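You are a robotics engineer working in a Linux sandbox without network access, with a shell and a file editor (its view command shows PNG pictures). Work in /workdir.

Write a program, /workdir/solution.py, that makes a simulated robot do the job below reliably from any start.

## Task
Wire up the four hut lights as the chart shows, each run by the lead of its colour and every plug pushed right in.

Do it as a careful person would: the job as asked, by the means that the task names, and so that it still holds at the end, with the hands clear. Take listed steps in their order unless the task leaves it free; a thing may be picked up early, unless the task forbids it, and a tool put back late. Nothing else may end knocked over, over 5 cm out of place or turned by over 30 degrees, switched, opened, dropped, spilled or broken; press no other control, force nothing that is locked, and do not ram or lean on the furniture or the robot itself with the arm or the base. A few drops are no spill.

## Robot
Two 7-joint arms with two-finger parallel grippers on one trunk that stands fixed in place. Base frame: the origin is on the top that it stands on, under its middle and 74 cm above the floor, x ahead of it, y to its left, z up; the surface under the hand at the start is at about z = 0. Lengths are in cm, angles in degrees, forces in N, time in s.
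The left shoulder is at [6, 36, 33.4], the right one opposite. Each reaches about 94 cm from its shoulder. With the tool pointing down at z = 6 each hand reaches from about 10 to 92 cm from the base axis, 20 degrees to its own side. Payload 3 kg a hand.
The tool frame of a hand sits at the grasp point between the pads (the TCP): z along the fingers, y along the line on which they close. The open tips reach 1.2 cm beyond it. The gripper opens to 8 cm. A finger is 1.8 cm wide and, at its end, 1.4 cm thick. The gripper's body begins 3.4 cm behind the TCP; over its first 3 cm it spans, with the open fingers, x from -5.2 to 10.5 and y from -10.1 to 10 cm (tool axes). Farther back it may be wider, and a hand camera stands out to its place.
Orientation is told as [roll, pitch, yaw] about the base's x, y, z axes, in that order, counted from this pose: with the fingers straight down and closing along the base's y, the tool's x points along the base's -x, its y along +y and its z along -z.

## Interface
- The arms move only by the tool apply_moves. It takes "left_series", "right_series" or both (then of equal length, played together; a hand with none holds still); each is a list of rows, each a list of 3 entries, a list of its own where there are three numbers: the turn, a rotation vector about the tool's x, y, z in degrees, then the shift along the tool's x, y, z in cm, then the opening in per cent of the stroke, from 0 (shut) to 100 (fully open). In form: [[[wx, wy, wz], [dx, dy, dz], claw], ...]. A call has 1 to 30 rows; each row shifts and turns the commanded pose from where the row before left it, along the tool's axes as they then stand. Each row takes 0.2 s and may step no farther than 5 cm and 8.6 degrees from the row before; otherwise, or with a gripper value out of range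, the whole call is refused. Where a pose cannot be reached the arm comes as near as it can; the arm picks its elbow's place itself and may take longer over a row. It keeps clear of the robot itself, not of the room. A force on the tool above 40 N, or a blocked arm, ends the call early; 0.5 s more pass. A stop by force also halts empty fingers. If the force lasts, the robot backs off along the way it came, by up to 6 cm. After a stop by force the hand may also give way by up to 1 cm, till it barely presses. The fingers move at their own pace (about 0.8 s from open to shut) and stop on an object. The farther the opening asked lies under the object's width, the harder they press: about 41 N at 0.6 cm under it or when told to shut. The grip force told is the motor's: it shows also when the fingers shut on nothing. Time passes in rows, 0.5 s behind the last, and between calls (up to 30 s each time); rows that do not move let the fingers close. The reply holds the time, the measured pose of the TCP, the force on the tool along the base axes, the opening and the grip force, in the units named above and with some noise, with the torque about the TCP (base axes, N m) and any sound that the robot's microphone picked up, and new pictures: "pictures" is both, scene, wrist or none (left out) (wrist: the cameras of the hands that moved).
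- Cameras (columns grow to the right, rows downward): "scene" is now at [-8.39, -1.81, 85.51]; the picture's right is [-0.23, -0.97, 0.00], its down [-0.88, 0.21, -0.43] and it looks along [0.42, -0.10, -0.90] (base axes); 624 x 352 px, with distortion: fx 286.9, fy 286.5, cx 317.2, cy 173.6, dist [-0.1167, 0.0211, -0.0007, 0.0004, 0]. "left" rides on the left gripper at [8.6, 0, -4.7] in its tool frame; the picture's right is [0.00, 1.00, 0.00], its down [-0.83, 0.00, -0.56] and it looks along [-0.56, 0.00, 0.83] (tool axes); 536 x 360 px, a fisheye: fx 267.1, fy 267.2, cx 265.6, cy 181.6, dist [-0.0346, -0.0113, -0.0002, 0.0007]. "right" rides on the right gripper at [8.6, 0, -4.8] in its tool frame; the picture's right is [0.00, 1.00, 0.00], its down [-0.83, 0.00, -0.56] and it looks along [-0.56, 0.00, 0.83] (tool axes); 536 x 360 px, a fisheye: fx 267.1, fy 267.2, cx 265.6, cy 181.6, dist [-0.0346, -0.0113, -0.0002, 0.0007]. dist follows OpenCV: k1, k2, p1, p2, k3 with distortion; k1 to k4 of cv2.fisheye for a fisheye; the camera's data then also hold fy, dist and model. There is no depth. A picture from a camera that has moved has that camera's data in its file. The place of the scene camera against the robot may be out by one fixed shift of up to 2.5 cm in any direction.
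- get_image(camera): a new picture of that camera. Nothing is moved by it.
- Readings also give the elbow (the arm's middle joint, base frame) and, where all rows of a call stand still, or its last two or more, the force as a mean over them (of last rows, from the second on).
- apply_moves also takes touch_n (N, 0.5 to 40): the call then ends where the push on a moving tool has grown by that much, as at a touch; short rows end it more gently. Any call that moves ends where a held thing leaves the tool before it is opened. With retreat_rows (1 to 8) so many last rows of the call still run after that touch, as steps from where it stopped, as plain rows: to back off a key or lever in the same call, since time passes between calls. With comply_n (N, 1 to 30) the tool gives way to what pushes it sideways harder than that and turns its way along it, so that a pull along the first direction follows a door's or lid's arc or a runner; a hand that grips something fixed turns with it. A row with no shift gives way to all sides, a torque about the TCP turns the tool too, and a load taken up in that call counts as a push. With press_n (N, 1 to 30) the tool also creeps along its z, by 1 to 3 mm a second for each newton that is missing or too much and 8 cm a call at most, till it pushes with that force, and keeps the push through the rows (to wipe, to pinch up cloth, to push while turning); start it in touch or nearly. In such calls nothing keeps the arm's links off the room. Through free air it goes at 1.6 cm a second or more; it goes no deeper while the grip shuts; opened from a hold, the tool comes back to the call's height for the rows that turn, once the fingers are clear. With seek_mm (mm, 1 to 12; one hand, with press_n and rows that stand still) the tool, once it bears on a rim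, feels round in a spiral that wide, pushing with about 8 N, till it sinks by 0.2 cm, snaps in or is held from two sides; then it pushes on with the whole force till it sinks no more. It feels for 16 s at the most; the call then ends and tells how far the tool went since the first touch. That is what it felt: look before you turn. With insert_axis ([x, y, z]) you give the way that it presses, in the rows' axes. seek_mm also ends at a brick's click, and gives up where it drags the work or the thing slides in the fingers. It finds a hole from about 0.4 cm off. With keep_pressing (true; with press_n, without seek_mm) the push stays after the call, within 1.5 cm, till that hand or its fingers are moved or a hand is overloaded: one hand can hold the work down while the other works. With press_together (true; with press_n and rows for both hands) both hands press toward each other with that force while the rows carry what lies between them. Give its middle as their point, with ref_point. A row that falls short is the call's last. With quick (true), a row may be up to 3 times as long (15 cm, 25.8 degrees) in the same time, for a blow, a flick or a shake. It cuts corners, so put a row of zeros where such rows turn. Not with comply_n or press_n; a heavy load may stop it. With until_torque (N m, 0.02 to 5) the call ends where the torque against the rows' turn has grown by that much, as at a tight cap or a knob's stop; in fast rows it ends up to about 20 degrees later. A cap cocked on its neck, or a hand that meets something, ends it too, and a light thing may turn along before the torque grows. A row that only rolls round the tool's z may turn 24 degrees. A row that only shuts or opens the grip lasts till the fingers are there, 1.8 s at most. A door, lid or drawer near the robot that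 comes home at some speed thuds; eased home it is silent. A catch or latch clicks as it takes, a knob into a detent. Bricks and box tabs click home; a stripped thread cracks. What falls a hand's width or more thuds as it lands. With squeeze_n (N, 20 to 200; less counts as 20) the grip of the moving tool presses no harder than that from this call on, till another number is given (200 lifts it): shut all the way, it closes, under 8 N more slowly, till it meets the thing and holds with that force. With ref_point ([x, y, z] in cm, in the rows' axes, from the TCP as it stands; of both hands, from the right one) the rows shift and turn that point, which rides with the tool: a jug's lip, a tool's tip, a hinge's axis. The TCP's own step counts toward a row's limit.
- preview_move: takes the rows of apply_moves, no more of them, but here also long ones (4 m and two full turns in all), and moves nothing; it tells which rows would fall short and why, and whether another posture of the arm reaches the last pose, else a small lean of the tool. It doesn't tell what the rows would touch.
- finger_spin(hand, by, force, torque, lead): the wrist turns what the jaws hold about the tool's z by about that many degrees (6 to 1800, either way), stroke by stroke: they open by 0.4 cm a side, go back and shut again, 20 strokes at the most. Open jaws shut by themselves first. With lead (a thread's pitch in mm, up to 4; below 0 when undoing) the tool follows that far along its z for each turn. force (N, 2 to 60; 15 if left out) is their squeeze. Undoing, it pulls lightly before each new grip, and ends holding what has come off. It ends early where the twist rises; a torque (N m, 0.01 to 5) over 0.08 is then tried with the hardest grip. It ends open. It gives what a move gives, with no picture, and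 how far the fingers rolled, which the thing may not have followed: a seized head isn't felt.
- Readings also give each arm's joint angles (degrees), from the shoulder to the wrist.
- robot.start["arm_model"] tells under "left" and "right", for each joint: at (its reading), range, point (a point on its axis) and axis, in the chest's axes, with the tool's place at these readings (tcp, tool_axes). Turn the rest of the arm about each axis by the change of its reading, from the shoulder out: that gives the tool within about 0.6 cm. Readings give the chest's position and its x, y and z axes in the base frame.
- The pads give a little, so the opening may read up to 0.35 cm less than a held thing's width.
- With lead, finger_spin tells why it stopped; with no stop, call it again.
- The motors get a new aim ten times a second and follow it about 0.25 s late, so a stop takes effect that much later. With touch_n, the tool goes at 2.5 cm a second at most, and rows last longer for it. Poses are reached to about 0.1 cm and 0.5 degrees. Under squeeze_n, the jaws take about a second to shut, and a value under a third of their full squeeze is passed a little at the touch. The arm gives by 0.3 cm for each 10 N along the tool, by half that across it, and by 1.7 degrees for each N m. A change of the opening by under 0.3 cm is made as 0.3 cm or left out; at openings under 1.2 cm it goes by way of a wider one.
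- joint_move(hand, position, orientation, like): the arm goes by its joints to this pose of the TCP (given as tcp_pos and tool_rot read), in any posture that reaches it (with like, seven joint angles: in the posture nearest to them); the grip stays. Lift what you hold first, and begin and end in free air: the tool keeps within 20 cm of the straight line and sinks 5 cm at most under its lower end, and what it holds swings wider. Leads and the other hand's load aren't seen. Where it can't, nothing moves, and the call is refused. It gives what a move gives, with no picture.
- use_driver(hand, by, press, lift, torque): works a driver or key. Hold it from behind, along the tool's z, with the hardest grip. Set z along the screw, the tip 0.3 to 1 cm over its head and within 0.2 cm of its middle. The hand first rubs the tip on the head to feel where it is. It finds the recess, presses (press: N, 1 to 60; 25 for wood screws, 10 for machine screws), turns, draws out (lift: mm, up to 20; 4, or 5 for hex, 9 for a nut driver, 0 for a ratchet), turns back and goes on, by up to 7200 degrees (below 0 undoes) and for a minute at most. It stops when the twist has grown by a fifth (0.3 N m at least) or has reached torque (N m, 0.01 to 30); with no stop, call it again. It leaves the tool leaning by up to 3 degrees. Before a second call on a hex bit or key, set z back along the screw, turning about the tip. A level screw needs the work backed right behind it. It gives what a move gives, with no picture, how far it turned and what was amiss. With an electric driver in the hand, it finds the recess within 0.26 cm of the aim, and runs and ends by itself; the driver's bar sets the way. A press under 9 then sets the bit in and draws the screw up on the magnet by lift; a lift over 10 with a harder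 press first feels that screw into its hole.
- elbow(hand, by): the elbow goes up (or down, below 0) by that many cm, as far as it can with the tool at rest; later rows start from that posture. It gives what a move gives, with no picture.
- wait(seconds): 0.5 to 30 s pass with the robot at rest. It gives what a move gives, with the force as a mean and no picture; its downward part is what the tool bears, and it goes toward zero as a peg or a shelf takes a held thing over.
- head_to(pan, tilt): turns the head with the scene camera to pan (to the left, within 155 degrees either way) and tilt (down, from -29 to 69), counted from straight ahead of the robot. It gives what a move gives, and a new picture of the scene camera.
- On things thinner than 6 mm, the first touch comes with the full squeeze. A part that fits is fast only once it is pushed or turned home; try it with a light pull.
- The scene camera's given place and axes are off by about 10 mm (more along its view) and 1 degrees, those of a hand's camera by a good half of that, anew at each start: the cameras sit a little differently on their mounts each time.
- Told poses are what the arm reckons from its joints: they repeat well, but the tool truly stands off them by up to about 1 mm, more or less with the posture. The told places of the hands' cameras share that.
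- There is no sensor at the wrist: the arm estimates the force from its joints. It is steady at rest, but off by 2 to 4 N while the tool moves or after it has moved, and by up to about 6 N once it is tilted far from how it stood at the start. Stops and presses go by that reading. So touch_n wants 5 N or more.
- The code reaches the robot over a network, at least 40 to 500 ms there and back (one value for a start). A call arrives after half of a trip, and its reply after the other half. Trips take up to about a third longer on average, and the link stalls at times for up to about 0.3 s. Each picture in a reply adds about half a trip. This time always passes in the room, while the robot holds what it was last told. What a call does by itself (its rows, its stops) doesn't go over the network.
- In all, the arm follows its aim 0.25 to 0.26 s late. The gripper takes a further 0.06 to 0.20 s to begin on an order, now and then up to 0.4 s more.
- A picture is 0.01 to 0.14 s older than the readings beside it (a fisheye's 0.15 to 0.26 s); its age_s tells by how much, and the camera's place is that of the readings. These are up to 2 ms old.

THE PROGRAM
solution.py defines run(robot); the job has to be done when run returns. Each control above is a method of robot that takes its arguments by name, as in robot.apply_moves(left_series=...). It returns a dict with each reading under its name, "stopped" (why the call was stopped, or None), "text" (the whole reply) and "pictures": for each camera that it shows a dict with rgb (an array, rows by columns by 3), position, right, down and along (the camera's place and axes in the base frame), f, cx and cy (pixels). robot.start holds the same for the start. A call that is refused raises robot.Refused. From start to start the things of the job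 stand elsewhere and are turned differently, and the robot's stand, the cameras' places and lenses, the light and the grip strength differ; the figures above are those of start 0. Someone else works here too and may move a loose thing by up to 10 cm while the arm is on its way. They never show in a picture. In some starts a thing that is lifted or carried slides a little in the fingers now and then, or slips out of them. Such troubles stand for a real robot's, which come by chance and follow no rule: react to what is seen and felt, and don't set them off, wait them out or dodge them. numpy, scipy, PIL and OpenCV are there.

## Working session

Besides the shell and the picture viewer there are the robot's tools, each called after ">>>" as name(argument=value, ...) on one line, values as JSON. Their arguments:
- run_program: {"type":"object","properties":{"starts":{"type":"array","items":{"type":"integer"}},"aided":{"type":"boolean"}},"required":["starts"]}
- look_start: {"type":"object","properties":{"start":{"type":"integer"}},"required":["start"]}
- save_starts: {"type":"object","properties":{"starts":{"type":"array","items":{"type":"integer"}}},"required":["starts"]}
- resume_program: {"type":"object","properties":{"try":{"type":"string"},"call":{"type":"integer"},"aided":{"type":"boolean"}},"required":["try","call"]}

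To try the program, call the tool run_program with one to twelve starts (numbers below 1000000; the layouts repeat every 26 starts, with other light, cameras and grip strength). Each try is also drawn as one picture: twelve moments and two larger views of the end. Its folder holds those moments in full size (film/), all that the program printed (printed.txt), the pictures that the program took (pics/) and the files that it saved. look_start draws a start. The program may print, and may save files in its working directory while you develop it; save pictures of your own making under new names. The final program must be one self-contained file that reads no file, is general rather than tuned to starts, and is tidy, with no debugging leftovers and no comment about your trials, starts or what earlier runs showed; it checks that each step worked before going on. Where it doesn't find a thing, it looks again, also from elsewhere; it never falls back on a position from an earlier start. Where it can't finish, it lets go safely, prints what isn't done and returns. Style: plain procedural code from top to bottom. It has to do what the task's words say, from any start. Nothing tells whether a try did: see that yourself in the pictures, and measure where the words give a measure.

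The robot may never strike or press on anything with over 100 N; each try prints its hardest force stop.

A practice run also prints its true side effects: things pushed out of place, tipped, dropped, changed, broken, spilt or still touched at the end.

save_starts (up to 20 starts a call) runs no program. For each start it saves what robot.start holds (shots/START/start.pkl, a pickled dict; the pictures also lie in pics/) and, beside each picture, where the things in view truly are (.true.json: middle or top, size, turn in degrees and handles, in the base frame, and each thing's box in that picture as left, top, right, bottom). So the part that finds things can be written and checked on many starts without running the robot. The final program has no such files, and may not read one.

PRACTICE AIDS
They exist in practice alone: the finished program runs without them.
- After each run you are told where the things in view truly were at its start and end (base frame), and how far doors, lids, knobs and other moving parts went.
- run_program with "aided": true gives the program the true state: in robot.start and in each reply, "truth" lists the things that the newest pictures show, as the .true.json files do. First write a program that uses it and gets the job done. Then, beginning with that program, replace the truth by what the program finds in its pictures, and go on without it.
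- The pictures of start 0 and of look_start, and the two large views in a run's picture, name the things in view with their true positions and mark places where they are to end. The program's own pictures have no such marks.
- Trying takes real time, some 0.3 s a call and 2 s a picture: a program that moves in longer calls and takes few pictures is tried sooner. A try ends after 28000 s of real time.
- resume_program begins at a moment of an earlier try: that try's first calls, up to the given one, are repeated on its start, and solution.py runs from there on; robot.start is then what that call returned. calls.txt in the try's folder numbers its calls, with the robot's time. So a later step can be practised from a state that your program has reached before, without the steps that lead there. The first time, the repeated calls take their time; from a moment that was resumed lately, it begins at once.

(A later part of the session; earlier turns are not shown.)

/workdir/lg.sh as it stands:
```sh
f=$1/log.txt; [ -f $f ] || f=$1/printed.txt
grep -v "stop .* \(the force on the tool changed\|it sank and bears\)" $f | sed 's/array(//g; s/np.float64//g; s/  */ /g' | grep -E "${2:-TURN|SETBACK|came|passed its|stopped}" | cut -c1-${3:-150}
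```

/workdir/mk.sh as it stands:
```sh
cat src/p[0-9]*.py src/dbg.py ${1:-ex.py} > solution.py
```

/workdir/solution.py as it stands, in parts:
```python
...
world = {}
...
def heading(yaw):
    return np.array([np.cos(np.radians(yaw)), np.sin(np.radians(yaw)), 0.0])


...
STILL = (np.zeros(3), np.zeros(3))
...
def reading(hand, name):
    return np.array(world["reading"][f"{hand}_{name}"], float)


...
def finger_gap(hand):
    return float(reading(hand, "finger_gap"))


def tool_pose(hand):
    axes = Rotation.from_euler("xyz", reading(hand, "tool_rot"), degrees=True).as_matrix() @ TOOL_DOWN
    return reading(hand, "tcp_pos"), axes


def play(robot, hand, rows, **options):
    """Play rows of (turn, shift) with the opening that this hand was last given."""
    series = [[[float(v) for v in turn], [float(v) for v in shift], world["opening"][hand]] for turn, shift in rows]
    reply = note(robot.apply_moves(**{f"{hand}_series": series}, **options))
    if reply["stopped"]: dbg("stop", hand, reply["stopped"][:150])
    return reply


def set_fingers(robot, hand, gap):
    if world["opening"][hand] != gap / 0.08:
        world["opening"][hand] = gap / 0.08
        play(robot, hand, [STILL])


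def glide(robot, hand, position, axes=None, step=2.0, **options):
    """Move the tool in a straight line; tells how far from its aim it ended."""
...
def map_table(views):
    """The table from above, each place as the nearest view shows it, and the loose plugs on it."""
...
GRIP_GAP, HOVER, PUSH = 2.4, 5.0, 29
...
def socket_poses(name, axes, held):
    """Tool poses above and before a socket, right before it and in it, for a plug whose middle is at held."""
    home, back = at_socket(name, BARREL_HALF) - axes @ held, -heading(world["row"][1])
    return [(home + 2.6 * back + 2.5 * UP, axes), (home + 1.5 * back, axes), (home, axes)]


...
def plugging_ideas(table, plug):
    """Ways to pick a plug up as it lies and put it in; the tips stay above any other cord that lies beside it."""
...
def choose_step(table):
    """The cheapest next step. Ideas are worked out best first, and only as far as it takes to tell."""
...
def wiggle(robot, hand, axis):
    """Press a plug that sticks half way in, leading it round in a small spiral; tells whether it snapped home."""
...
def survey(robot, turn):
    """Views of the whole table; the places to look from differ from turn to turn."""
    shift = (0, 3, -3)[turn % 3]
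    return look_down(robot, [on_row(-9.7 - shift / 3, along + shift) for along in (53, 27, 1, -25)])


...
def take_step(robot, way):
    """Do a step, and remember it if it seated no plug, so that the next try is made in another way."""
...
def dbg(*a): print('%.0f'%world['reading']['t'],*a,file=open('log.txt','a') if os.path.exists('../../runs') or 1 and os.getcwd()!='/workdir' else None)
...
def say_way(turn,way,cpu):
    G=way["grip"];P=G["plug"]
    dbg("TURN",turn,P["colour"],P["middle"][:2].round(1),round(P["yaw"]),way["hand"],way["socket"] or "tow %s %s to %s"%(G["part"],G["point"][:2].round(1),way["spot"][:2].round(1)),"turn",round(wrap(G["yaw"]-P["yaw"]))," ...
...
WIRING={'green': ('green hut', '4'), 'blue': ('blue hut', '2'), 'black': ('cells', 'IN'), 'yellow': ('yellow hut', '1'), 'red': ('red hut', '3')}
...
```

```bash
cd /workdir; for s in 165 181 158 174; do echo == $s; sh lg.sh runs/024_start$s "TURN|SETBACK|press|came|follow|wiggle|spare|passed its|no route " 140; done
```

```text
== 165
67 follow off left [ 15.9 -0.3 41.6 146.8 -4.4 28.5 26.2] 0
104 TURN 0 yellow [30. 6.4] 87 left tow plug [30. 6.4] to [ 42.4 100.4] turn 0 tilt 8 tips 0.33 cost 2.33 cpu 1.7
157 no route for black left None [23.15 14.08 0.7 ] 89 30
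157 no route for black left None [23.15 14.08 0.7 ] 69 30
157 TURN 1 black [23.2 14.1] 89 left tow plug [23.2 14.1] to [35.4 94.4] turn -180 tilt -12 tips 0.33 cost 2.86 cpu 4.9
212 TURN 2 blue [31.9 30.4] 93 left tow plug [31.9 30.4] to [17.4 88.4] turn -160 tilt 30 tips 0.33 cost 4.20 cpu 3.7
272 TURN 3 red [19.3 32.7] 92 left tow cord [19.5 21.9] to [28.4 95.6] turn 6 tilt 8 tips -0.05 cost 4.90 cpu 6.1
328 TURN 4 green [17.5 8.7] 91 left tow cord [18.3 -5.4] to [24.5 21.4] turn 32 tilt 30 tips -0.05 cost 1.51 cpu 9.8
391 TURN 5 green [33.5 32.3] 51 left tow plug [33.5 32.3] to [24.5 45.4] turn -160 tilt 30 tips 0.33 cost -0.65 cpu 0.8
434 TURN 6 green [22.8 -3.2] -91 left tow plug [22.8 -3.2] to [18.5 -8.6] turn -180 tilt 8 tips 0.33 cost 2.66 cpu 0.8
479 TURN 7 green [18.5 -8.7] -92 left tow plug [18.5 -8.7] to [ 22.5 -14.6] turn -180 tilt 8 tips 0.33 cost 2.86 cpu 1.2
528 TURN 8 green [ 22.5 -14.7] -91 left green hut turn 0 tilt 30 tips 0.12 cost 1.86 cpu 1.5
576 TURN 9 green [22. 17.4] 83 right 4 turn 0 tilt 12 tips 0.12 cost 1.48 cpu 1.8
628 no route right [ 46. 28.6 20.3 103.1 17.8 63.5 55. ] 0 [] [-25.3 -50.1 0.2 140.1 0.1 89.9 -20. ]
648 no route for blue left blue hut [28.2 36.78 0.7 ] -117 30
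648 no route for blue left blue hut [28.2 36.78 0.7 ] -77 30
648 no route for blue left blue hut [28.2 36.78 0.7 ] -97 30
648 TURN 10 blue [28.2 36.6] -77 right tow plug [28.2 36.6] to [22.5 18.4] turn -180 tilt 8 tips 0.33 cost 4.26 cpu 6.6
712 TURN 11 blue [22.5 18.2] -77 right tow plug [22.5 18.2] to [22.5 -5.6] turn 0 tilt 8 tips 0.33 cost 0.04 cpu 0.9
762 TURN 12 blue [22.4 -5.4] -90 left tow plug [22.4 -5.4] to [ 22.5 -17.6] turn -180 tilt 8 tips 0.33 cost 3.14 cpu 2.5
816 TURN 13 blue [ 22.6 -17.6] -90 left blue hut turn -20 tilt 30 tips 0.12 cost 2.28 cpu 2.1
870 TURN 14 blue [23.9 8. ] 83 left 2 turn 0 tilt 12 tips 0.12 cost 1.00 cpu 1.0
929 TURN 15 red [27.4 64.3] 69 left tow plug [27.4 64.3] to [ 28.4 106.4] turn 0 tilt 8 tips 0.33 cost 2.96 cpu 1.4
929 spare route
977 no route for black left IN [30.52 41.79 0.7 ] -89 30
977 no route for black left IN [30.52 41.79 0.7 ] -109 30
977 TURN 16 black [30.5 41.6] -89 left IN turn 20 tilt 12 tips 0.12 cost 2.31 cpu 2.4
1044 TURN 17 black [24.8 45.4] 77 right cells turn 40 tilt 30 tips 0.12 cost 3.08 cpu 1.5
1135 TURN 18 yellow [37.3 47.5] -98 left 1 turn 0 tilt 12 tips 0.12 cost 1.63 cpu 1.7
1198 no route for yellow right yellow hut [26. 41.57 0.7 ] 118 30
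1198 no route for yellow left yellow hut [26. 41.57 0.7 ] 98 30
1198 TURN 19 yellow [26. 41.8] 78 left tow plug [26. 41.8] to [22.5 3.4] turn 160 tilt 30 tips 0.33 cost 4.37 cpu 4.1
1253 TURN 20 yellow [22.5 3.8] 31 left yellow hut turn 20 tilt 30 tips 0.12 cost 1.85 cpu 0.4
1329 no route for red left 3 [25.49 53.61 0.7 ] -97 30
1329 no route for red left 3 [25.49 53.61 0.7 ] -117 30
1329 no route for red left 3 [25.49 53.61 0.7 ] -77 30
1329 no route for red left 3 [25.49 53.61 0.7 ] -137 30
1329 TURN 21 red [25.5 53.4] -97 left 3 turn 0 tilt 12 tips 0.12 cost 2.17 cpu 4.6
1387 TURN 22 red [19.9 33.2] 69 left tow cord [18.5 14.7] to [20.5 -5.6] turn 32 tilt 30 tips -0.05 cost 4.93 cpu 1.8
1437 no route for red left red hut [20.23 10.5 0.7 ] 71 30
1437 TURN 23 red [20.3 10.5] 31 right tow plug [20.3 10.5] to [22.5 3.4] turn -180 tilt 8 tips 0.33 cost 4.03 cpu 1.0
1493 TURN 24 red [22.5 3.8] 28 left red hut turn 20 tilt 30 tips 0.12 cost 2.99 cpu 0.5
1521 spare route
== 181
110 no route for yellow left None [27.39 15.45 0.7 ] 58 30
110 TURN 0 yellow [27.4 15.4] 78 left tow plug [27.4 15.4] to [ 42.6 100.4] turn -40 tilt 30 tips 0.33 cost 2.90 cpu 2.4
165 no route for black left None [21.29 13.7 0.7 ] 89 30
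165 no route for black left None [21.29 13.7 0.7 ] 69 30
165 TURN 1 black [21.3 13.7] 89 left tow plug [21.3 13.7] to [28.6 94.4] turn 0 tilt -12 tips 0.33 cost 3.44 cpu 4.8
227 TURN 2 red [25.7 46.5] 114 left tow plug [25.7 46.5] to [ 35.6 106.4] turn -180 tilt 8 tips 0.33 cost 3.77 cpu 2.0
284 TURN 3 blue [39.1 59.5] 28 left tow plug [39.1 59.5] to [17.6 88.4] turn 0 tilt 8 tips 0.33 cost 2.91 cpu 1.3
332 TURN 4 green [14.4 21.5] 97 right tow plug [14.4 21.5] to [24.6 36.4] turn 0 tilt 8 tips 0.33 cost 1.34 cpu 3.4
388 TURN 5 green [ 18.4 -12.4] -110 left tow plug [ 18.4 -12.4] to [ 22.6 -17.6] turn 0 tilt 8 tips 0.33 cost 2.54 cpu 0.8
437 TURN 6 green [ 22.7 -17.6] -108 left green hut turn 20 tilt 30 tips 0.12 cost 2.33 cpu 1.3
492 TURN 7 green [23.7 18.3] 78 right 4 turn 0 tilt 12 tips 0.12 cost 1.67 cpu 1.8
549 TURN 8 blue [29.3 37.2] -83 left blue hut turn -20 tilt 30 tips 0.12 cost 3.76 cpu 1.7
620 TURN 9 blue [18.1 7.4] 97 left 2 turn 40 tilt 30 tips 0.12 cost 1.80 cpu 2.0
677 no route for black left IN [27.97 42.36 0.7 ] -97 30
677 no route for black left IN [27.97 42.36 0.7 ] -117 30
677 TURN 10 black [28. 42.2] -77 left IN turn 0 tilt 12 tips 0.12 cost 2.21 cpu 2.1
733 TURN 11 black [24.7 47.4] 90 left cells turn 0 tilt 12 tips 0.33 cost 3.40 cpu 1.5
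787 wiggle False [0.59 0.18 0.3 ] 1.28 [-30.7 -0.6 -1.5]
832 SETBACK it did not go in
861 no route for black left cells [23.35 46.21 0.7 ] 160 30
861 TURN 12 black [23.2 46.4] 120 left cells turn 0 tilt 30 tips 0.12 cost 4.09 cpu 3.3
951 SETBACK it did not go in
981 no route for black left cells [22.75 46.03 0.7 ] 160 30
981 TURN 13 black [22.7 46.2] 120 left tow cord [23.1 17.5] to [ 22.6 -11.6] turn -35 tilt 30 tips -0.05 cost 4.98 cpu 6.3
1037 TURN 14 black [24.5 13.7] 18 right cells turn 0 tilt 12 tips 0.12 cost 1.19 cpu 0.6
1086 wiggle False [ 0.66 0.09 -0.34] 1.25 [-29.6 -4.3 7.8]
1104 wiggle False [ 0.6 0.09 -0.4 ] 1.22 [-31.3 -5.2 5.9]
1121 wiggle False [ 0.63 0.11 -0.35] 1.25 [-29.6 -3.7 8.5]
1123 SETBACK it did not go in
1148 TURN 15 black [23.1 13.2] 18 right cells turn 0 tilt 12 tips 0.12 cost 3.38 cpu 0.6
1181 wiggle False [ 0.67 0.09 -0.5 ] 1.25 [-28.9 -4.3 10.5]
1225 SETBACK it did not go in
1236 no route right [ 45.8 28.7 20.4 102.9 17.3 63.7 55.3] 0 [] [-25.1 -50.1 0.2 140.1 -0.1 90. -19.9]
1257 TURN 16 black [21.7 12.9] -1 right cells turn 20 tilt 12 tips 0.12 cost 4.33 cpu 0.6
1306 wiggle False [ 0.59 0.08 -0.61] 1.25 [-30.1 -2.6 8.4]
1349 SETBACK it did not go in
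1374 TURN 17 black [20.5 12.5] 18 right tow cord [15.9 9. ] to [20.6 -2.6] turn -139 tilt 8 tips -0.05 cost 4.63 cpu 0.5
1418 TURN 18 black [25.9 -0.6] -42 right cells turn 0 tilt 30 tips 0.12 cost 1.44 cpu 0.3
1462 no route right [ 45.5 28.7 20.7 103. 17.5 63.5 55.4] 0 [] [-24.9 -50.2 0. 140.2 0. 89.8 -20.1]
1474 TURN 19 red [31.4 54. ] 90 left tow plug [31.4 54. ] to [ 35.6 106.4] turn -180 tilt 8 tips 0.33 cost 2.57 cpu 0.8
1522 TURN 20 yellow [36.7 47.5] -89 left 1 turn 0 tilt 12 tips 0.12 cost 1.41 cpu 3.3
1585 TURN 21 yellow [30.5 41.7] 59 right yellow hut turn 0 tilt 30 tips 0.12 cost 2.38 cpu 0.7
1635 no route right [ 45.4 28.8 20.8 103. 17.6 63.5 55.1] 0 [] [-25.3 -50.1 0.2 140.1 0.2 89.9 -20.1]
1657 no route for red left 3 [31.35 52.33 0.7 ] -111 12
1657 no route for red left 3 [31.32 52.25 0.7 ] -111 30
1657 TURN 22 red [31.3 52.1] -111 left 3 turn -20 tilt 12 tips 0.12 cost 2.76 cpu 7.5
1724 TURN 23 red [21.7 32.3] 82 right tow cord [19.7 19.8] to [24.6 6.4] turn -1 tilt 8 tips -0.05 cost 4.98 cpu 3.3
1774 no route for red left red hut [26.05 18.19 0.7 ] 53 30
1774 TURN 24 red [26.1 18.3] 53 right red hut turn 0 tilt 30 tips 0.33 cost 3.44 cpu 0.6
1817 no route right [ 1.5 -29.4 10.5 168.8 10.2 68.7 3.3] 0 [] [-25.2 -50. 0.2 140. 0.2 90.2 -20. ]
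== 158
122 no route for red left None [24.68 16.06 0.7 ] 83 30
122 TURN 0 yellow [32.1 6.6] 100 left tow plug [32.1 6.6] to [47.4 95.5] turn -40 tilt 8 tips 0.33 cost 2.70 cpu 4.6
183 no route for black left None [26.46 4.28 0.7 ] 89 8
183 TURN 1 black [26.5 4.3] 89 left tow plug [26.5 4.3] to [33.4 89.5] turn -180 tilt 8 tips 0.33 cost 2.75 cpu 3.9
251 TURN 2 blue [38.2 28.4] 87 left tow plug [38.2 28.4] to [22.4 83.5] turn -180 tilt 8 tips 0.33 cost 3.19 cpu 1.5
311 TURN 3 red [32.8 34.6] 88 left tow plug [32.8 34.6] to [ 40.4 101.5] turn -140 tilt 8 tips 0.33 cost 3.56 cpu 1.6
380 TURN 4 green [36.1 21.8] 69 left tow cord [33.3 12.6] to [17.4 16.5] turn -22 tilt 30 tips -0.05 cost -0.41 cpu 3.1
441 TURN 5 green [ 30.3 -25.3] -68 left green hut turn 0 tilt 30 tips 0.12 cost -0.02 cpu 0.9
492 TURN 6 green [20.1 12. ] 103 right 4 turn 0 tilt 12 tips 0.12 cost 1.33 cpu 1.8
556 TURN 7 yellow [38.1 42.9] -99 left 1 turn 0 tilt 12 tips 0.12 cost 7.50 cpu 2.5
632 TURN 8 yellow [30.1 38.6] 82 right tow plug [30.1 38.6] to [23.4 19.5] turn -20 tilt 8 tips 0.33 cost 3.97 cpu 1.3
704 TURN 9 yellow [24.2 19.8] 69 right yellow hut turn 0 tilt 30 tips 0.33 cost 2.02 cpu 0.7
763 TURN 10 black [28.7 63.8] 0 left tow cord [27.8 58.4] to [33.4 84. ] turn -96 tilt 8 tips -0.05 cost 4.00 cpu 0.6
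825 TURN 11 red [32.6 48.3] -97 left 3 turn 0 tilt 12 tips 0.12 cost 7.56 cpu 2.1
896 no route for red left red hut [26.57 28.51 0.7 ] 88 30
896 TURN 12 red [26.6 28.7] 88 right red hut turn 0 tilt 30 tips 0.12 cost 1.89 cpu 1.3
972 TURN 13 black [26.8 41.1] -92 left IN turn -20 tilt 30 tips 0.12 cost 8.42 cpu 1.0
1056 TURN 14 black [25.3 40.6] 98 right cells turn 40 tilt 30 tips 0.12 cost 2.06 cpu 1.5
1135 TURN 15 blue [14.9 58.1] 130 left 2 turn 0 tilt 12 tips 0.12 cost 2.25 cpu 1.9
1217 TURN 16 blue [32.3 28.3] 31 right blue hut turn 0 tilt 30 tips 0.12 cost 2.26 cpu 1.4
1240 SETBACK it does not lie as it did
1261 TURN 17 blue [32.4 28.1] 50 right blue hut turn 0 tilt 30 tips 0.12 cost 3.51 cpu 1.1
1311 stop right stopped in row 16 (right hand): the force on the tool passed its limit at 41 N (the readings are from after the stop); the c
1311 wiggle False [0.68 0.03 0.37] 1.25 [ 0.3 -0.2 1.5]
1356 SETBACK it did not go in
1356 no route right [ -0.2 4.4 -12.7 164.6 146.5 20.8 -156.2] 1 [[ 87. 42. -21. 117. -22. -5. 47.]] [-25.2 -50. 0.2 140.1 0.2 89.9 -19.8]
1386 TURN 18 blue [ 35. -43.8] 3 right blue hut turn 0 tilt 30 tips 0.12 cost 3.13 cpu 1.0
== 174
102 TURN 0 black [35.7 1.8] 94 left tow plug [35.7 1.8] to [47. 89.5] turn -90 tilt 8 tips 0.33 cost 3.02 cpu 2.1
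157 TURN 1 red [28.1 28.8] 59 left tow plug [28.1 28.8] to [ 33. 101.5] turn -20 tilt 8 tips 0.33 cost 3.43 cpu 2.1
208 TURN 2 yellow [33.1 53.1] 68 left tow plug [33.1 53.1] to [40. 95.5] turn 40 tilt 8 tips 0.33 cost 2.93 cpu 6.6
274 TURN 3 green [19.6 2.1] 90 right tow plug [19.6 2.1] to [29.2 34.5] turn 40 tilt 8 tips 0.33 cost 1.99 cpu 5.7
335 TURN 4 green [ 24.6 -18.4] -98 left green hut turn 0 tilt 30 tips 0.12 cost 2.06 cpu 1.5
386 stop left stopped in row 21 (left hand): the force on the tool passed its limit at 40 N (the readings are from after the stop); the comm
386 wiggle False [-0.25 -0.03 0.31] 1.22 [-1.5 3.1 1.6]
411 TURN 5 green [27.3 12.8] 79 right 4 turn 0 tilt 12 tips 0.12 cost 1.38 cpu 1.3
467 TURN 6 blue [32.8 46.8] -91 left tow plug [32.8 46.8] to [23.3 16.4] turn -40 tilt 30 tips 0.33 cost 4.17 cpu 1.4
537 TURN 7 blue [24.4 16. ] -162 right tow plug [24.4 16. ] to [ 25.4 -10.6] turn 0 tilt 8 tips 0.33 cost -2.28 cpu 1.0
591 TURN 8 blue [ 25.8 -10.9] -149 left tow plug [ 25.8 -10.9] to [ 19.4 -16.6] turn 0 tilt 8 tips 0.33 cost 0.08 cpu 0.6
649 no route for blue right blue hut [ 19.48 -16.54 0.7 ] -145 30
649 TURN 9 blue [ 19.3 -16.7] -145 left blue hut turn 0 tilt 30 tips 0.12 cost 2.25 cpu 6.3
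687 stop left stopped in row 3 (left hand): the force on the tool passed its limit at 40 N (the readings are from after the stop); the comma
705 TURN 10 blue [33.8 4.2] 63 left 2 turn 0 tilt 12 tips 0.33 cost 0.93 cpu 0.6
740 wiggle True [ 0.73 0.02 -0.25] 1.25 [-28.4 5.9 2.2]
760 TURN 11 yellow [19.7 11.6] 116 left tow plug [19.7 11.6] to [40. 95.5] turn 0 tilt 30 tips 0.33 cost 2.95 cpu 1.6
818 TURN 12 red [33.1 53.2] 83 left tow plug [33.1 53.2] to [ 33. 101.5] turn 0 tilt 8 tips 0.33 cost 3.17 cpu 2.7
871 no route for black left IN [40.09 36.98 0.7 ] -94 12
871 TURN 13 black [40.1 36.7] -94 left IN turn -20 tilt 12 tips 0.12 cost 1.57 cpu 4.8
938 TURN 14 black [33.1 40.6] 77 right cells turn 0 tilt 12 tips 0.12 cost 1.26 cpu 1.2
1005 TURN 15 red [34. 48.8] -86 left 3 turn -40 tilt 12 tips 0.12 cost 4.17 cpu 2.0
1075 TURN 16 red [30.1 28.5] 78 right red hut turn -20 tilt 30 tips 0.12 cost 2.59 cpu 0.8
1140 TURN 17 yellow [29.6 39.3] -96 left 1 turn -20 tilt 30 tips 0.12 cost 2.24 cpu 1.8
1202 no route for yellow left yellow hut [29.7 34.22 0.7 ] 110 30
1202 no route for yellow left yellow hut [29.7 34.22 0.7 ] 90 30
1202 TURN 18 yellow [29.7 34.4] 90 right yellow hut turn -40 tilt 30 tips 0.12 cost 2.11 cpu 2.3
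1247 wiggle True [0.27 0.15 0.24] 1.27 [-30.1 -7.9 -3.8]
```

View /workdir/runs/024_start158/film.png

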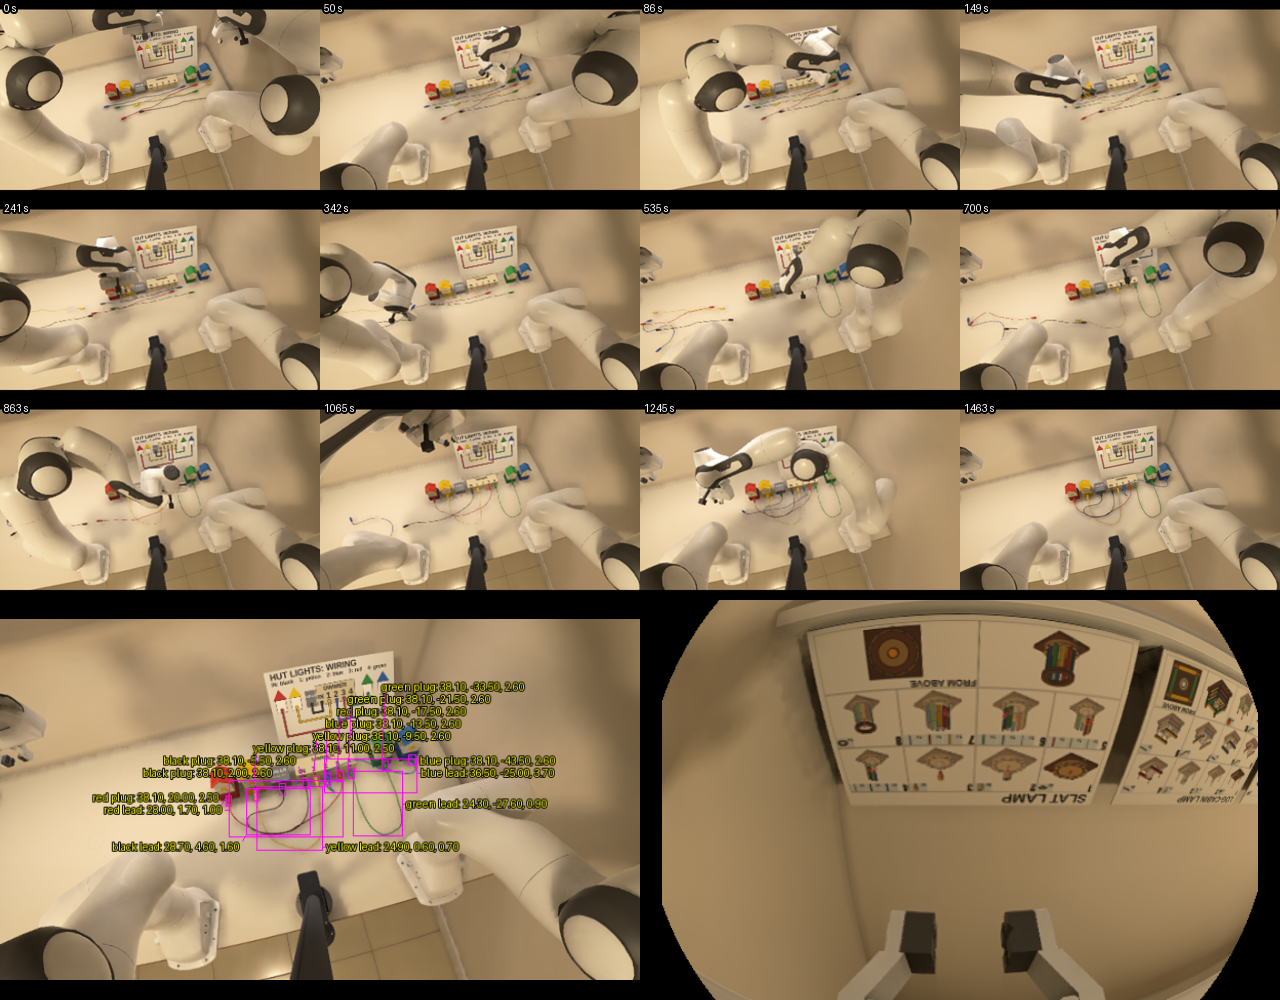

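```bash
cd /workdir && sh lg.sh runs/024_start181 "." 200 | awk '$1>=700 && $1<=1470' | grep -v refused
```

```text
712 seek IN [ 0.55 0.1 -0.04] 1.25 [-2.4 0. -0.9] ['ch: [1.55, 0.02, 0.01]', 'heard: snap']
733 TURN 11 black [24.7 47.4] 90 left cells turn 0 tilt 12 tips 0.33 cost 3.40 cpu 1.5
746 hover fit 2 0.5 [-0.07 0.01 -0.07] 3 0.83
752 shut 1.28 short 0.05 [24.64 46.92 1.71] [ 0.6 -1.2 -1.2]
782 seek cells [0.19 0.19 0.48] 1.25 [-2.8 0.2 0.8] ['ch: [1.37, 0.23, 0.53]']
787 wiggle False [0.59 0.18 0.3 ] 1.28 [-30.7 -0.6 -1.5]
808 seek cells [ 0.59 -0.2 0.05] 1.28 [-7.8 -2.8 2. ] ['h: [0.03, -0.19, 0.02]']
830 seek cells [0.61 0.42 0.12] 1.28 [-8.8 -5.2 -2.5] ['uch: [0.01, 0.4, 0.08]']
832 SETBACK it did not go in
861 no carry
861 no route for black left cells [23.35 46.21 0.7 ] 160 30
861 TURN 12 black [23.2 46.4] 120 left cells turn 0 tilt 30 tips 0.12 cost 4.09 cpu 3.3
878 hover fit 2 0.5 [-0.11 -0.04 0.3 ] 0 0.8
884 shut 1.22 short 0.09 [23.47 45.74 1.69] [ 2.8 -3.2 0.3]
911 seek cells [-1.26 -0.09 0.64] 1.22 [-8.8 2.1 -2.1] ['h: [0.04, -0.03, 0.61]']
930 seek cells [-1.2 -0.17 0.57] 1.22 [-10.7 2.1 1.5] ['h: [0.05, -0.17, 0.58]']
950 seek cells [-1.2 0.64 0.2 ] 1.22 [-9.1 -1.8 -2.1] ['ch: [0.01, 0.61, 0.13]']
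951 SETBACK it did not go in
981 no carry
981 no route for black left cells [22.75 46.03 0.7 ] 160 30
981 TURN 13 black [22.7 46.2] 120 left tow cord [23.1 17.5] to [ 22.6 -11.6] turn -35 tilt 30 tips -0.05 cost 4.98 cpu 6.3
1003 shut 0.23 short 0.10 [23.12 16.72 1.51] [ 2.1 -2.7 1.9]
1037 TURN 14 black [24.5 13.7] 18 right cells turn 0 tilt 12 tips 0.12 cost 1.19 cpu 0.6
1058 hover fit 2 0.5 [0. 0. 0.] 0 0.93
1064 shut 1.22 short 0.08 [24.06 13.54 1.51] [-1. 0.4 2. ]
1081 seek cells [ 0.66 0.08 -0.33] 1.25 [-3.2 1.5 -0.5] ['h: [1.65, 0.09, -0.42]']
1086 wiggle False [ 0.66 0.09 -0.34] 1.25 [-29.6 -4.3 7.8]
1099 seek cells [ 0.49 0.08 -0.42] 1.22 [-2.6 -0.4 0.7] ['h: [0.27, 0.05, -0.38]']
1104 wiggle False [ 0.6 0.09 -0.4 ] 1.22 [-31.3 -5.2 5.9]
1116 seek cells [ 0.53 0.08 -0.33] 1.25 [-2.4 1. 0. ] ['h: [0.21, 0.08, -0.37]']
1121 wiggle False [ 0.63 0.11 -0.35] 1.25 [-29.6 -3.7 8.5]
1123 SETBACK it did not go in
1148 TURN 15 black [23.1 13.2] 18 right cells turn 0 tilt 12 tips 0.12 cost 3.38 cpu 0.6
1155 hover fit 2 0.5 [0.14 0.08 0.11] 0 0.95
1160 shut 1.22 short 0.11 [22.77 13.17 1.51] [ 0.9 -1.1 1.4]
1176 seek cells [ 0.66 0.09 -0.5 ] 1.25 [-2. 0.7 2.2] ['h: [1.68, 0.16, -0.45]']
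1181 wiggle False [ 0.67 0.09 -0.5 ] 1.25 [-28.9 -4.3 10.5]
1202 seek cells [ 0.55 0.53 -0.31] 1.25 [-9.2 -1.6 0.8] ['h: [0.29, 0.53, -0.31]']
1223 seek cells [ 0.55 -0.11 0.65] 1.25 [-8.1 3.8 0.7] ['ch: [0.0, -0.06, 0.68]']
1225 SETBACK it did not go in
1236 no route right [ 45.8 28.7 20.4 102.9 17.3 63.7 55.3] 0 [] [-25.1 -50.1 0.2 140.1 -0.1 90. -19.9]
1236 look right the right arm found no way
1257 TURN 16 black [21.7 12.9] -1 right cells turn 20 tilt 12 tips 0.12 cost 4.33 cpu 0.6
1277 hover fit 2 0.5 [0.05 0.05 0.12] 7 0.95
1283 shut 1.22 short 0.09 [21.33 12.95 1.54] [-1.3 1.9 2.9]
1301 seek cells [ 0.58 0.08 -0.6 ] 1.25 [-3.5 2.2 -0.1] ['h: [1.55, 0.07, -0.56]']
1306 wiggle False [ 0.59 0.08 -0.61] 1.25 [-30.1 -2.6 8.4]
1327 seek cells [0.48 0.53 0.23] 1.22 [-6.5 2. -2.4] ['uch: [0.2, 0.51, 0.21]']
1347 seek cells [ 0.5 -0.19 0.62] 1.25 [-7.6 3.5 0. ] ['ch: [0.0, -0.17, 0.62]']
1349 SETBACK it did not go in
1374 TURN 17 black [20.5 12.5] 18 right tow cord [15.9 9. ] to [20.6 -2.6] turn -139 tilt 8 tips -0.05 cost 4.63 cpu 0.5
1389 shut 0.23 short 0.08 [16.01 9.18 1.32] [-1.1 1.9 2.8]
1418 TURN 18 black [25.9 -0.6] -42 right cells turn 0 tilt 30 tips 0.12 cost 1.44 cpu 0.3
1428 hover fit 2 0.5 [-0.03 0.12 -0.2 ] 0 0.98
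1434 shut 1.25 short 0.11 [25.42 -0.08 1.62] [-0.8 1.4 2.2]
1445 seek cells [ 0.02 0.08 -0.03] 1.25 [-1.7 -0.9 0.2] ['h: [0.91, 0.04, -0.05]', 'heard: snap']
1462 no route right [ 45.5 28.7 20.7 103. 17.5 63.5 55.4] 0 [] [-24.9 -50.2 0. 140.2 0. 89.8 -20.1]
1462 look right the right arm found no way
```

```bash
cd /workdir && for s in 165 181 158 174; do echo == $s;  sh lg.sh runs/024_start$s "seek|wiggle|^[0-9]+ row|mount|passed" 170; done
```

```text
== 165
76 mount [ 0.22 -0.11 -0.82 -0.26 -0.14 -0.68] 933 0.24
76 mount [-0.16 -0.1 0.32 0.22 -0.24 0.01] 1435 0.15
76 row [34.47 -8.56 0. ] 0.02 [0.16 0.37 0.26 0.5 0.5 0.5 0.5 0.5 0.08 0.08] [0.05 0.07 0.06 0.02 0.01 0.02 0.04 0.04 0.05 0.02]
558 seek green hut [0. 0.08 0.02] 1.25 [-1.5 2.1 0.2] ['h: [0.78, -0.03, 0.07]', 'heard: snap']
617 seek 4 [0.66 0.01 0.08] 1.23 [-1.8 2.1 -1.3] ['ch: [1.36, 0.03, 0.08]', 'heard: snap']
849 seek blue hut [-0.28 0.04 -0.11] 1.25 [-2.9 0.7 -0.2] ['h: [0.95, 0.07, -0.04]', 'heard: snap']
903 seek 2 [0.73 0.04 0.08] 1.23 [-1.4 -0.6 1.5] ['uch: [1.61, 0.0, 0.02]', 'heard: snap']
1022 seek IN [0.19 0.08 0.04] 1.23 [ 1.2 1. -0.9] ['ch: [1.05, 0.02, 0.05]', 'heard: snap']
1106 seek cells [-0.79 -0.05 -0.14] 1.23 [-8.2 -2.1 -4.5] [': [0.56, -0.06, -0.16]']
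1113 seek cells [0.71 0.03 0.18] 1.23 [-0.4 0.6 0.5] ['ch: [1.69, -0.02, 0.2]', 'heard: snap']
1180 seek 1 [ 0.63 0.09 -0.04] 1.23 [-2. -0.1 0.8] ['h: [1.31, 0.01, -0.01]', 'heard: snap']
1295 seek yellow hut [-0.51 0.01 -0.35] 1.25 [-7. 9. 1.5] [': [0.51, -0.04, -0.31]']
1302 seek yellow hut [-0.01 0.09 -0.13] 1.25 [-2.3 1.9 2.2] ['ch: [0.84, 0.09, 0.01]', 'heard: snap']
1369 seek 3 [0.22 0.08 0.02] 1.25 [ 2. -0.8 0.2] ['uch: [1.02, 0.0, 0.04]', 'heard: snap']
1535 seek red hut [-0.19 0.09 0.04] 1.25 [-1. 0.3 0.6] ['uch: [0.93, 0.0, 0.02]', 'heard: snap']
== 181
82 mount [-0.48 -0.23 0.27 -0.13 0.47 0.23] 931 0.24
82 mount [ 0.72 0.67 1.42 0.94 0.62 -0.03] 1619 0.17
82 row [34.57 -8.61 0. ] -0.04 [0.11 0.5 0.5 0.5 0.5 0.5 0.5 0.5 0.08 0.09] [0.03 0.02 0.03 0.02 0.01 0.01 0.02 0.02 0.07 0.11]
473 seek green hut [-0.16 0.15 -0.2 ] 1.22 [-3.3 0.2 0.7] ['h: [0.85, 0.08, -0.18]', 'heard: snap']
527 seek 4 [0.47 0.1 0.05] 1.22 [-4.5 -0.3 1.2] ['ch: [1.43, 0.03, 0.06]', 'heard: snap']
601 seek blue hut [0.09 0.07 0.09] 1.25 [-2. 0.1 -0.7] ['h: [0.85, -0.01, 0.08]', 'heard: snap']
652 seek 2 [0.62 0.16 0.18] 1.22 [-0.4 -1.6 -2.9] ['uch: [1.72, 0.08, 0.2]', 'heard: snap']
712 seek IN [ 0.55 0.1 -0.04] 1.25 [-2.4 0. -0.9] ['ch: [1.55, 0.02, 0.01]', 'heard: snap']
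782 seek cells [0.19 0.19 0.48] 1.25 [-2.8 0.2 0.8] ['ch: [1.37, 0.23, 0.53]']
787 wiggle False [0.59 0.18 0.3 ] 1.28 [-30.7 -0.6 -1.5]
808 seek cells [ 0.59 -0.2 0.05] 1.28 [-7.8 -2.8 2. ] ['h: [0.03, -0.19, 0.02]']
830 seek cells [0.61 0.42 0.12] 1.28 [-8.8 -5.2 -2.5] ['uch: [0.01, 0.4, 0.08]']
911 seek cells [-1.26 -0.09 0.64] 1.22 [-8.8 2.1 -2.1] ['h: [0.04, -0.03, 0.61]']
930 seek cells [-1.2 -0.17 0.57] 1.22 [-10.7 2.1 1.5] ['h: [0.05, -0.17, 0.58]']
950 seek cells [-1.2 0.64 0.2 ] 1.22 [-9.1 -1.8 -2.1] ['ch: [0.01, 0.61, 0.13]']
1081 seek cells [ 0.66 0.08 -0.33] 1.25 [-3.2 1.5 -0.5] ['h: [1.65, 0.09, -0.42]']
1086 wiggle False [ 0.66 0.09 -0.34] 1.25 [-29.6 -4.3 7.8]
1099 seek cells [ 0.49 0.08 -0.42] 1.22 [-2.6 -0.4 0.7] ['h: [0.27, 0.05, -0.38]']
1104 wiggle False [ 0.6 0.09 -0.4 ] 1.22 [-31.3 -5.2 5.9]
1116 seek cells [ 0.53 0.08 -0.33] 1.25 [-2.4 1. 0. ] ['h: [0.21, 0.08, -0.37]']
1121 wiggle False [ 0.63 0.11 -0.35] 1.25 [-29.6 -3.7 8.5]
1176 seek cells [ 0.66 0.09 -0.5 ] 1.25 [-2. 0.7 2.2] ['h: [1.68, 0.16, -0.45]']
1181 wiggle False [ 0.67 0.09 -0.5 ] 1.25 [-28.9 -4.3 10.5]
1202 seek cells [ 0.55 0.53 -0.31] 1.25 [-9.2 -1.6 0.8] ['h: [0.29, 0.53, -0.31]']
1223 seek cells [ 0.55 -0.11 0.65] 1.25 [-8.1 3.8 0.7] ['ch: [0.0, -0.06, 0.68]']
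1301 seek cells [ 0.58 0.08 -0.6 ] 1.25 [-3.5 2.2 -0.1] ['h: [1.55, 0.07, -0.56]']
1306 wiggle False [ 0.59 0.08 -0.61] 1.25 [-30.1 -2.6 8.4]
1327 seek cells [0.48 0.53 0.23] 1.22 [-6.5 2. -2.4] ['uch: [0.2, 0.51, 0.21]']
1347 seek cells [ 0.5 -0.19 0.62] 1.25 [-7.6 3.5 0. ] ['ch: [0.0, -0.17, 0.62]']
1445 seek cells [ 0.02 0.08 -0.03] 1.25 [-1.7 -0.9 0.2] ['h: [0.91, 0.04, -0.05]', 'heard: snap']
1564 seek 1 [ 0.61 0.11 -0.01] 1.22 [ 0.9 -0.5 0.8] ['h: [1.44, 0.02, -0.02]', 'heard: snap']
1628 seek yellow hut [ 0.03 0.11 -0.03] 1.25 [-4. 0. 0.] ['uch: [0.8, 0.05, 0.05]', 'heard: snap']
1704 seek 3 [0.41 0.11 0.01] 1.25 [ 4.4 -1.6 -1.2] ['h: [1.16, -0.01, 0.07]', 'heard: snap']
1803 seek red hut [0.48 0.08 0.03] 1.22 [-2. 1.6 1.2] ['ch: [1.41, 0.06, 0.02]', 'heard: snap']
== 158
92 mount [-0.6 -0.38 0.67 0.68 -0.43 0.37] 1021 0.17
92 mount [-0.37 -0.46 0.09 0.51 0.18 0.02] 1439 0.2
92 row [ 39.43 -13.48 0. ] -0.01 [0.29 0.5 0.25 0.5 0.5 0.5 0.5 0.5 0.15 0.12] [0.04 0.02 0.02 0.01 0.01 0.02 0.01 0.02 0.08 0.09]
472 seek green hut [ 0.12 -0.01 -0.05] 1.22 [-2.5 -1.7 1.4] ['uch: [0.8, 0.0, -0.02]', 'heard: snap']
531 seek 4 [-0.1 0.03 0.08] 1.22 [-0.9 -1.5 0.9] ['ch: [0.74, 0.01, 0.12]', 'heard: snap']
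606 seek 1 [-0.09 -0.04 -0.04] 1.22 [-2. -2.1 1.6] ['ch: [0.83, -0.03, 0.0]', 'heard: snap']
739 seek yellow hut [ 0.08 0.02 -0.07] 1.22 [ 0.4 -2.4 2.7] ['h: [0.82, 0.07, -0.01]', 'heard: snap']
872 seek 3 [-0.09 -0.04 0.04] 1.22 [-2.8 -1.5 1.5] ['h: [0.79, -0.02, 0.03]', 'heard: snap']
946 seek red hut [-0.12 0.04 -0.05] 1.2 [-0.1 -0.8 2.4] ['h: [0.77, 0.03, -0.13]', 'heard: snap']
1028 seek IN [-0.12 -0. -0.01] 1.25 [-1.5 -5. 0.6] [': [0.75, -0.03, -0.03]', 'heard: snap']
1107 seek cells [-0.2 0. -0.03] 1.22 [ 0. -1.7 1.2] ['uch: [1.02, 0.0, 0.02]', 'heard: snap']
1190 seek 2 [-0.1 -0.03 0.03] 1.25 [-2.9 -2.3 1.7] ['ch: [0.73, 0.02, 0.12]', 'heard: snap']
1307 seek blue hut [0.68 0.07 0.35] 1.25 [0.3 0.3 0.3] ['ch: [1.63, 0.01, 0.39]']
1311 stop right stopped in row 16 (right hand): the force on the tool passed its limit at 41 N (the readings are from after the stop); the commanded pose is now the m
1311 wiggle False [0.68 0.03 0.37] 1.25 [ 0.3 -0.2 1.5]
1333 seek blue hut [ 0.18 -0.33 0.09] 1.25 [-10. 0.6 -1. ] [': [0.07, -0.28, -0.02]']
1354 seek blue hut [ 0.15 -0.48 0.64] 1.25 [-9.6 2.7 5.6] ['ch: [0.0, -0.49, 0.62]']
1422 seek blue hut [0.03 0.02 0. ] 1.25 [0.2 0.3 1.5] [': [0.71, -0.01, -0.01]', 'heard: snap']
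== 174
74 mount [-0.02 0.12 -0.71 0.29 -0.08 0.21] 1042 0.16
74 mount [-0.14 -0.46 -0.21 0.57 -0.03 0.17] 1308 0.17
74 row [ 39.42 -13.5 0. ] 0.21 [0.27 0.5 0.26 0.5 0.5 0.5 0.5 0.5 0.13 0.12] [0.05 0.02 0.04 0.03 0.03 0.03 0.02 0.04 0.12 0.1 ]
382 seek green hut [-0.32 -0.01 0.34] 1.22 [ 0.8 1.1 -0.6] ['h: [0.46, -0.04, 0.36]']
386 stop left stopped in row 21 (left hand): the force on the tool passed its limit at 40 N (the readings are from after the stop); the commanded pose is now the me
386 wiggle False [-0.25 -0.03 0.31] 1.22 [-1.5 3.1 1.6]
393 seek green hut [0.35 0.03 0.1 ] 1.22 [1.4 1.6 0.7] ['ch: [1.13, 0.11, 0.12]', 'heard: snap']
446 seek 4 [0.64 0.03 0.02] 1.22 [ 0.3 1.4 -1.5] ['ch: [1.43, 0.03, 0.05]', 'heard: snap']
687 stop left stopped in row 3 (left hand): the force on the tool passed its limit at 40 N (the readings are from after the stop); the commanded pose is now the mea
687 seek blue hut [-0.06 0.04 0.04] 1.22 [-0.7 1.2 1.5] ['ch: [0.65, 0.06, 0.02]', 'heard: snap']
736 seek 2 [-0.64 0.04 0.07] 1.25 [-2. -0.3 0.8] ['ch: [0.38, 0.06, 0.05]']
740 wiggle True [ 0.73 0.02 -0.25] 1.25 [-28.4 5.9 2.2]
916 seek IN [0.84 0.02 0.05] 1.22 [-1. -0.7 1. ] ['h: [1.69, -0.01, 0.03]', 'heard: snap']
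985 seek cells [0.92 0.1 0.02] 1.25 [-1.2 0.5 -0.2] ['ch: [1.5, 0.04, -0.03]', 'heard: snap']
1054 seek 3 [ 0.19 0.05 -0. ] 1.25 [-2. 2.1 1.2] ['uch: [0.9, 0.03, 0.06]', 'heard: snap']
1116 seek red hut [0.05 0.08 0.04] 1.25 [-3.6 0.8 -2.1] ['ch: [0.71, 0.04, 0.07]', 'heard: snap']
1183 seek 1 [ 0.11 -0.01 0.03] 1.25 [ 0.2 0.2 -1. ] ['ch: [0.98, -0.01, 0.0]', 'heard: snap']
1242 seek yellow hut [-0.46 0.06 0.44] 1.22 [ 0.1 3.7 -1.7] ['ch: [0.58, 0.04, 0.44]']
1247 wiggle True [0.27 0.15 0.24] 1.27 [-30.1 -7.9 -3.8]
```

```bash
cd /workdir && cp solution.py good_024.py && grep -h "stop .*" runs/024_start1*/log.txt | sed 's/^[0-9]* stop [a-z]* //; s/[0-9.]\+/N/g' | cut -c1-150 | sort | uniq -c | sort -rn | head -20; cat > ex_bench.py <<'EOF'

def tasks(table):
    for colour in world["wiring"]:
        yield 0.0, colour, None
def ideas_for(table, colour, berth):
    return [idea for plug in table["plugs"] if plug["colour"] == colour for idea in plugging_ideas(table, plug) if idea["grip"]["tilt"]==12]
def rep(tag, hand, home, reply):
    dbg(tag, (tool_pose(hand)[0]-home).round(2), "F", reading(hand,"contact_force"), "gap", finger_gap(hand), "SNAP" if "heard: snap" in reply["text"] else "", (reply["stopped"] or "")[:90])
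def push_home(robot, hand, name, held, axis):
    inward, axes0 = heading(world["row"][1]), tool_pose(hand)[1]
    axes0 = Rotation.align_vectors([inward], [axes0 @ axis])[0].as_matrix() @ axes0
    above, before, home0 = (position for position, _ in socket_poses(name, axes0, held))
    def regrip():
        set_fingers(robot, hand, GRIP_GAP)
        glide(robot, hand, home0 - 0.1*inward, axes0)
        set_fingers(robot, hand, 0)
        for k in range(8):
            glide(robot, hand, home0 - (0.1+0.2*(k+1))*inward, axes0)
            if k<6: rep("   pull", hand, home0, world["reading"])
    glide(robot, hand, before, axes0, step=1.2, touch_n=10)
    for f in (9, 12, 15, 18, 21, 24, 27, 30):
        if f == 9: r = play(robot, hand, [STILL]*3, press_n=f, seek_mm=6, insert_axis=axis.tolist())
        else: r = play(robot, hand, [STILL]*8, press_n=f, insert_axis=axis.tolist())
        rep("ramp %d"%f, hand, home0, r)
    regrip()
    for e in (10, -10, 15, -15, 20, -20):
        R = Rotation.from_euler("y", e, degrees=True).as_matrix()
        ax = R @ axis
        pivot = held - 0.45*axis
        hd = pivot + R @ (held - pivot)
        axes = Rotation.align_vectors([inward], [axes0 @ ax])[0].as_matrix() @ axes0
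        _, before, home = (position for position, _ in socket_poses(name, axes, hd))
        dbg("=== pitch", e)
        glide(robot, hand, before, axes, step=1.2, touch_n=10)
        r = play(robot, hand, [STILL]*3, press_n=10, seek_mm=10, insert_axis=ax.tolist())
        rep("seek", hand, home, r)
        snapped = "heard: snap" in r["text"]
        if "it sank" in (r["stopped"] or "") and not snapped:
            p, now = tool_pose(hand)
            d = home - p; d -= inward*(d@inward)
            r = play(robot, hand, [(np.zeros(3), now.T@d/8)]*8+[STILL]*3, press_n=10, insert_axis=ax.tolist())
            rep("align", hand, home, r)
            snapped = "heard: snap" in r["text"]
            for f in (16, 22, 29):
                if not snapped:
                    r = play(robot, hand, [STILL]*8, press_n=f, insert_axis=ax.tolist())
                    rep("push %d"%f, hand, home, r)
                    snapped = "heard: snap" in r["text"]
            if not snapped:
                snapped = wiggle(robot, hand, ax); rep("wiggle", hand, home, world["reading"])
        if not snapped:
            glide(robot, hand, tool_pose(hand)[0] - 1.3 * inward, axes)
            glide(robot, hand, home0 - 1.5*inward, axes0)
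            r = play(robot, hand, [STILL]*3, press_n=29, seek_mm=10, insert_axis=axis.tolist())
            rep("fallback", hand, home0, r)
            if "heard: snap" not in r["text"]:
                break
        regrip()
    raise SystemExit
def wire_up(robot):
    for turn in range(3):
        views = world["raw"] = survey(robot, turn)
        table = map_table(views)
        way = choose_step(table)
        say_way(turn, way, 0)
        try: take_step(robot, way)
        except SystemExit: return
def find_wiring(robot): world["wiring"] = {c: ("cells", "IN") for c in WIRING}
def stand_clear(robot): pass
EOF
sh mk.sh ex_bench.py
```

```text
     26 stopped in row N (left hand): it sank and bears again, or is held from two sides; the commanded pose is now the measured one
     21 stopped in row N (right hand): it sank and bears again, or is held from two sides; the commanded pose is now the measured one
      4 stopped in row N (left hand): the force on the tool changed by as much as was asked; the commanded pose now lies on the row's line, as far along as th
      2 stopped in row N (right hand): the force on the tool changed by as much as was asked; the commanded pose now lies on the row's line, as far along as t
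      1 stopped in row N (right hand): the force on the tool passed its limit at N N (the readings are from after the stop); the commanded pose is now the m
      1 stopped in row N (left hand): the force on the tool passed its limit at N N (the readings are from after the stop); the commanded pose is now the mea
      1 stopped in row N (left hand): the force on the tool passed its limit at N N (the readings are from after the stop); the commanded pose is now the me
```

>>> run_program(starts=[181])

```text
start 181: the program ran to its end; ended at 190 s after 112 calls; force stops 0; side effects: blue lead b is still touched; picture: runs/025_start181/film.png
truly, at the start (base frame, cm): black lead middle [21.3, -12.9, 0.3]; black plug middle [21.2, 13.7, 0.7], turned 0.0 degrees; black plug middle [21.6, -39.5, 0.7], turned -179.0 degrees; yellow lead middle [27.7, -10.8, 0.3]; yellow plug middle [27.3, 15.6, 0.7], turned 173.0 degrees; yellow plug middle [28.0, -37.3, 0.7], turned 1.0 degrees; blue lead middle [28.9, 1.4, 0.3]; blue plug middle [31.8, 27.4, 0.7], turned -2.0 degrees; blue plug middle [24.4, -24.4, 0.7], turned -179.0 degrees; red lead middle [28.6, 2.6, 0.4]; red plug middle [23.3, 27.6, 0.7], turned -177.0 degrees; red plug middle [30.8, -21.7, 0.7], turned -23.0 degrees; green lead middle [15.6, -5.1, 0.3]; green plug middle [14.3, 21.5, 0.7], turned -3.0 degrees; green plug middle [17.0, -31.7, 0.7], turned -171.0 degrees; wiring chart middle [55.2, -3.4, 13.3], turned -88.0 degrees
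truly, at the end (base frame, cm): black lead middle [21.2, -12.9, 0.3]; black plug middle [21.1, 13.7, 0.7], turned -2.0 degrees; black plug middle [21.6, -39.5, 0.7], turned -179.0 degrees; yellow lead middle [27.6, -10.7, 0.3]; yellow plug middle [27.4, 15.7, 0.7], turned 179.0 degrees; yellow plug middle [28.1, -37.3, 0.7], turned -15.0 degrees; blue lead middle [29.6, 7.1, 1.3]; blue plug middle [30.7, 28.9, 0.7], turned -166.0 degrees; blue plug middle [32.7, -0.5, 2.8], turned -156.0 degrees; red lead middle [28.4, 2.8, 0.4]; red plug middle [23.2, 28.0, 0.7], turned 178.0 degrees; red plug middle [30.9, -21.7, 0.7], turned -23.0 degrees; green lead middle [15.6, -5.1, 0.3]; green plug middle [14.3, 21.5, 0.7], turned -3.0 degrees; green plug middle [17.0, -31.7, 0.7], turned -171.0 degrees; wiring chart middle [55.2, -3.4, 13.3], turned -88.0 degrees
Not done: no plug is in red hut, yellow hut, cells, IN, 1, 2, 3, 4, green hut, blue hut.
```

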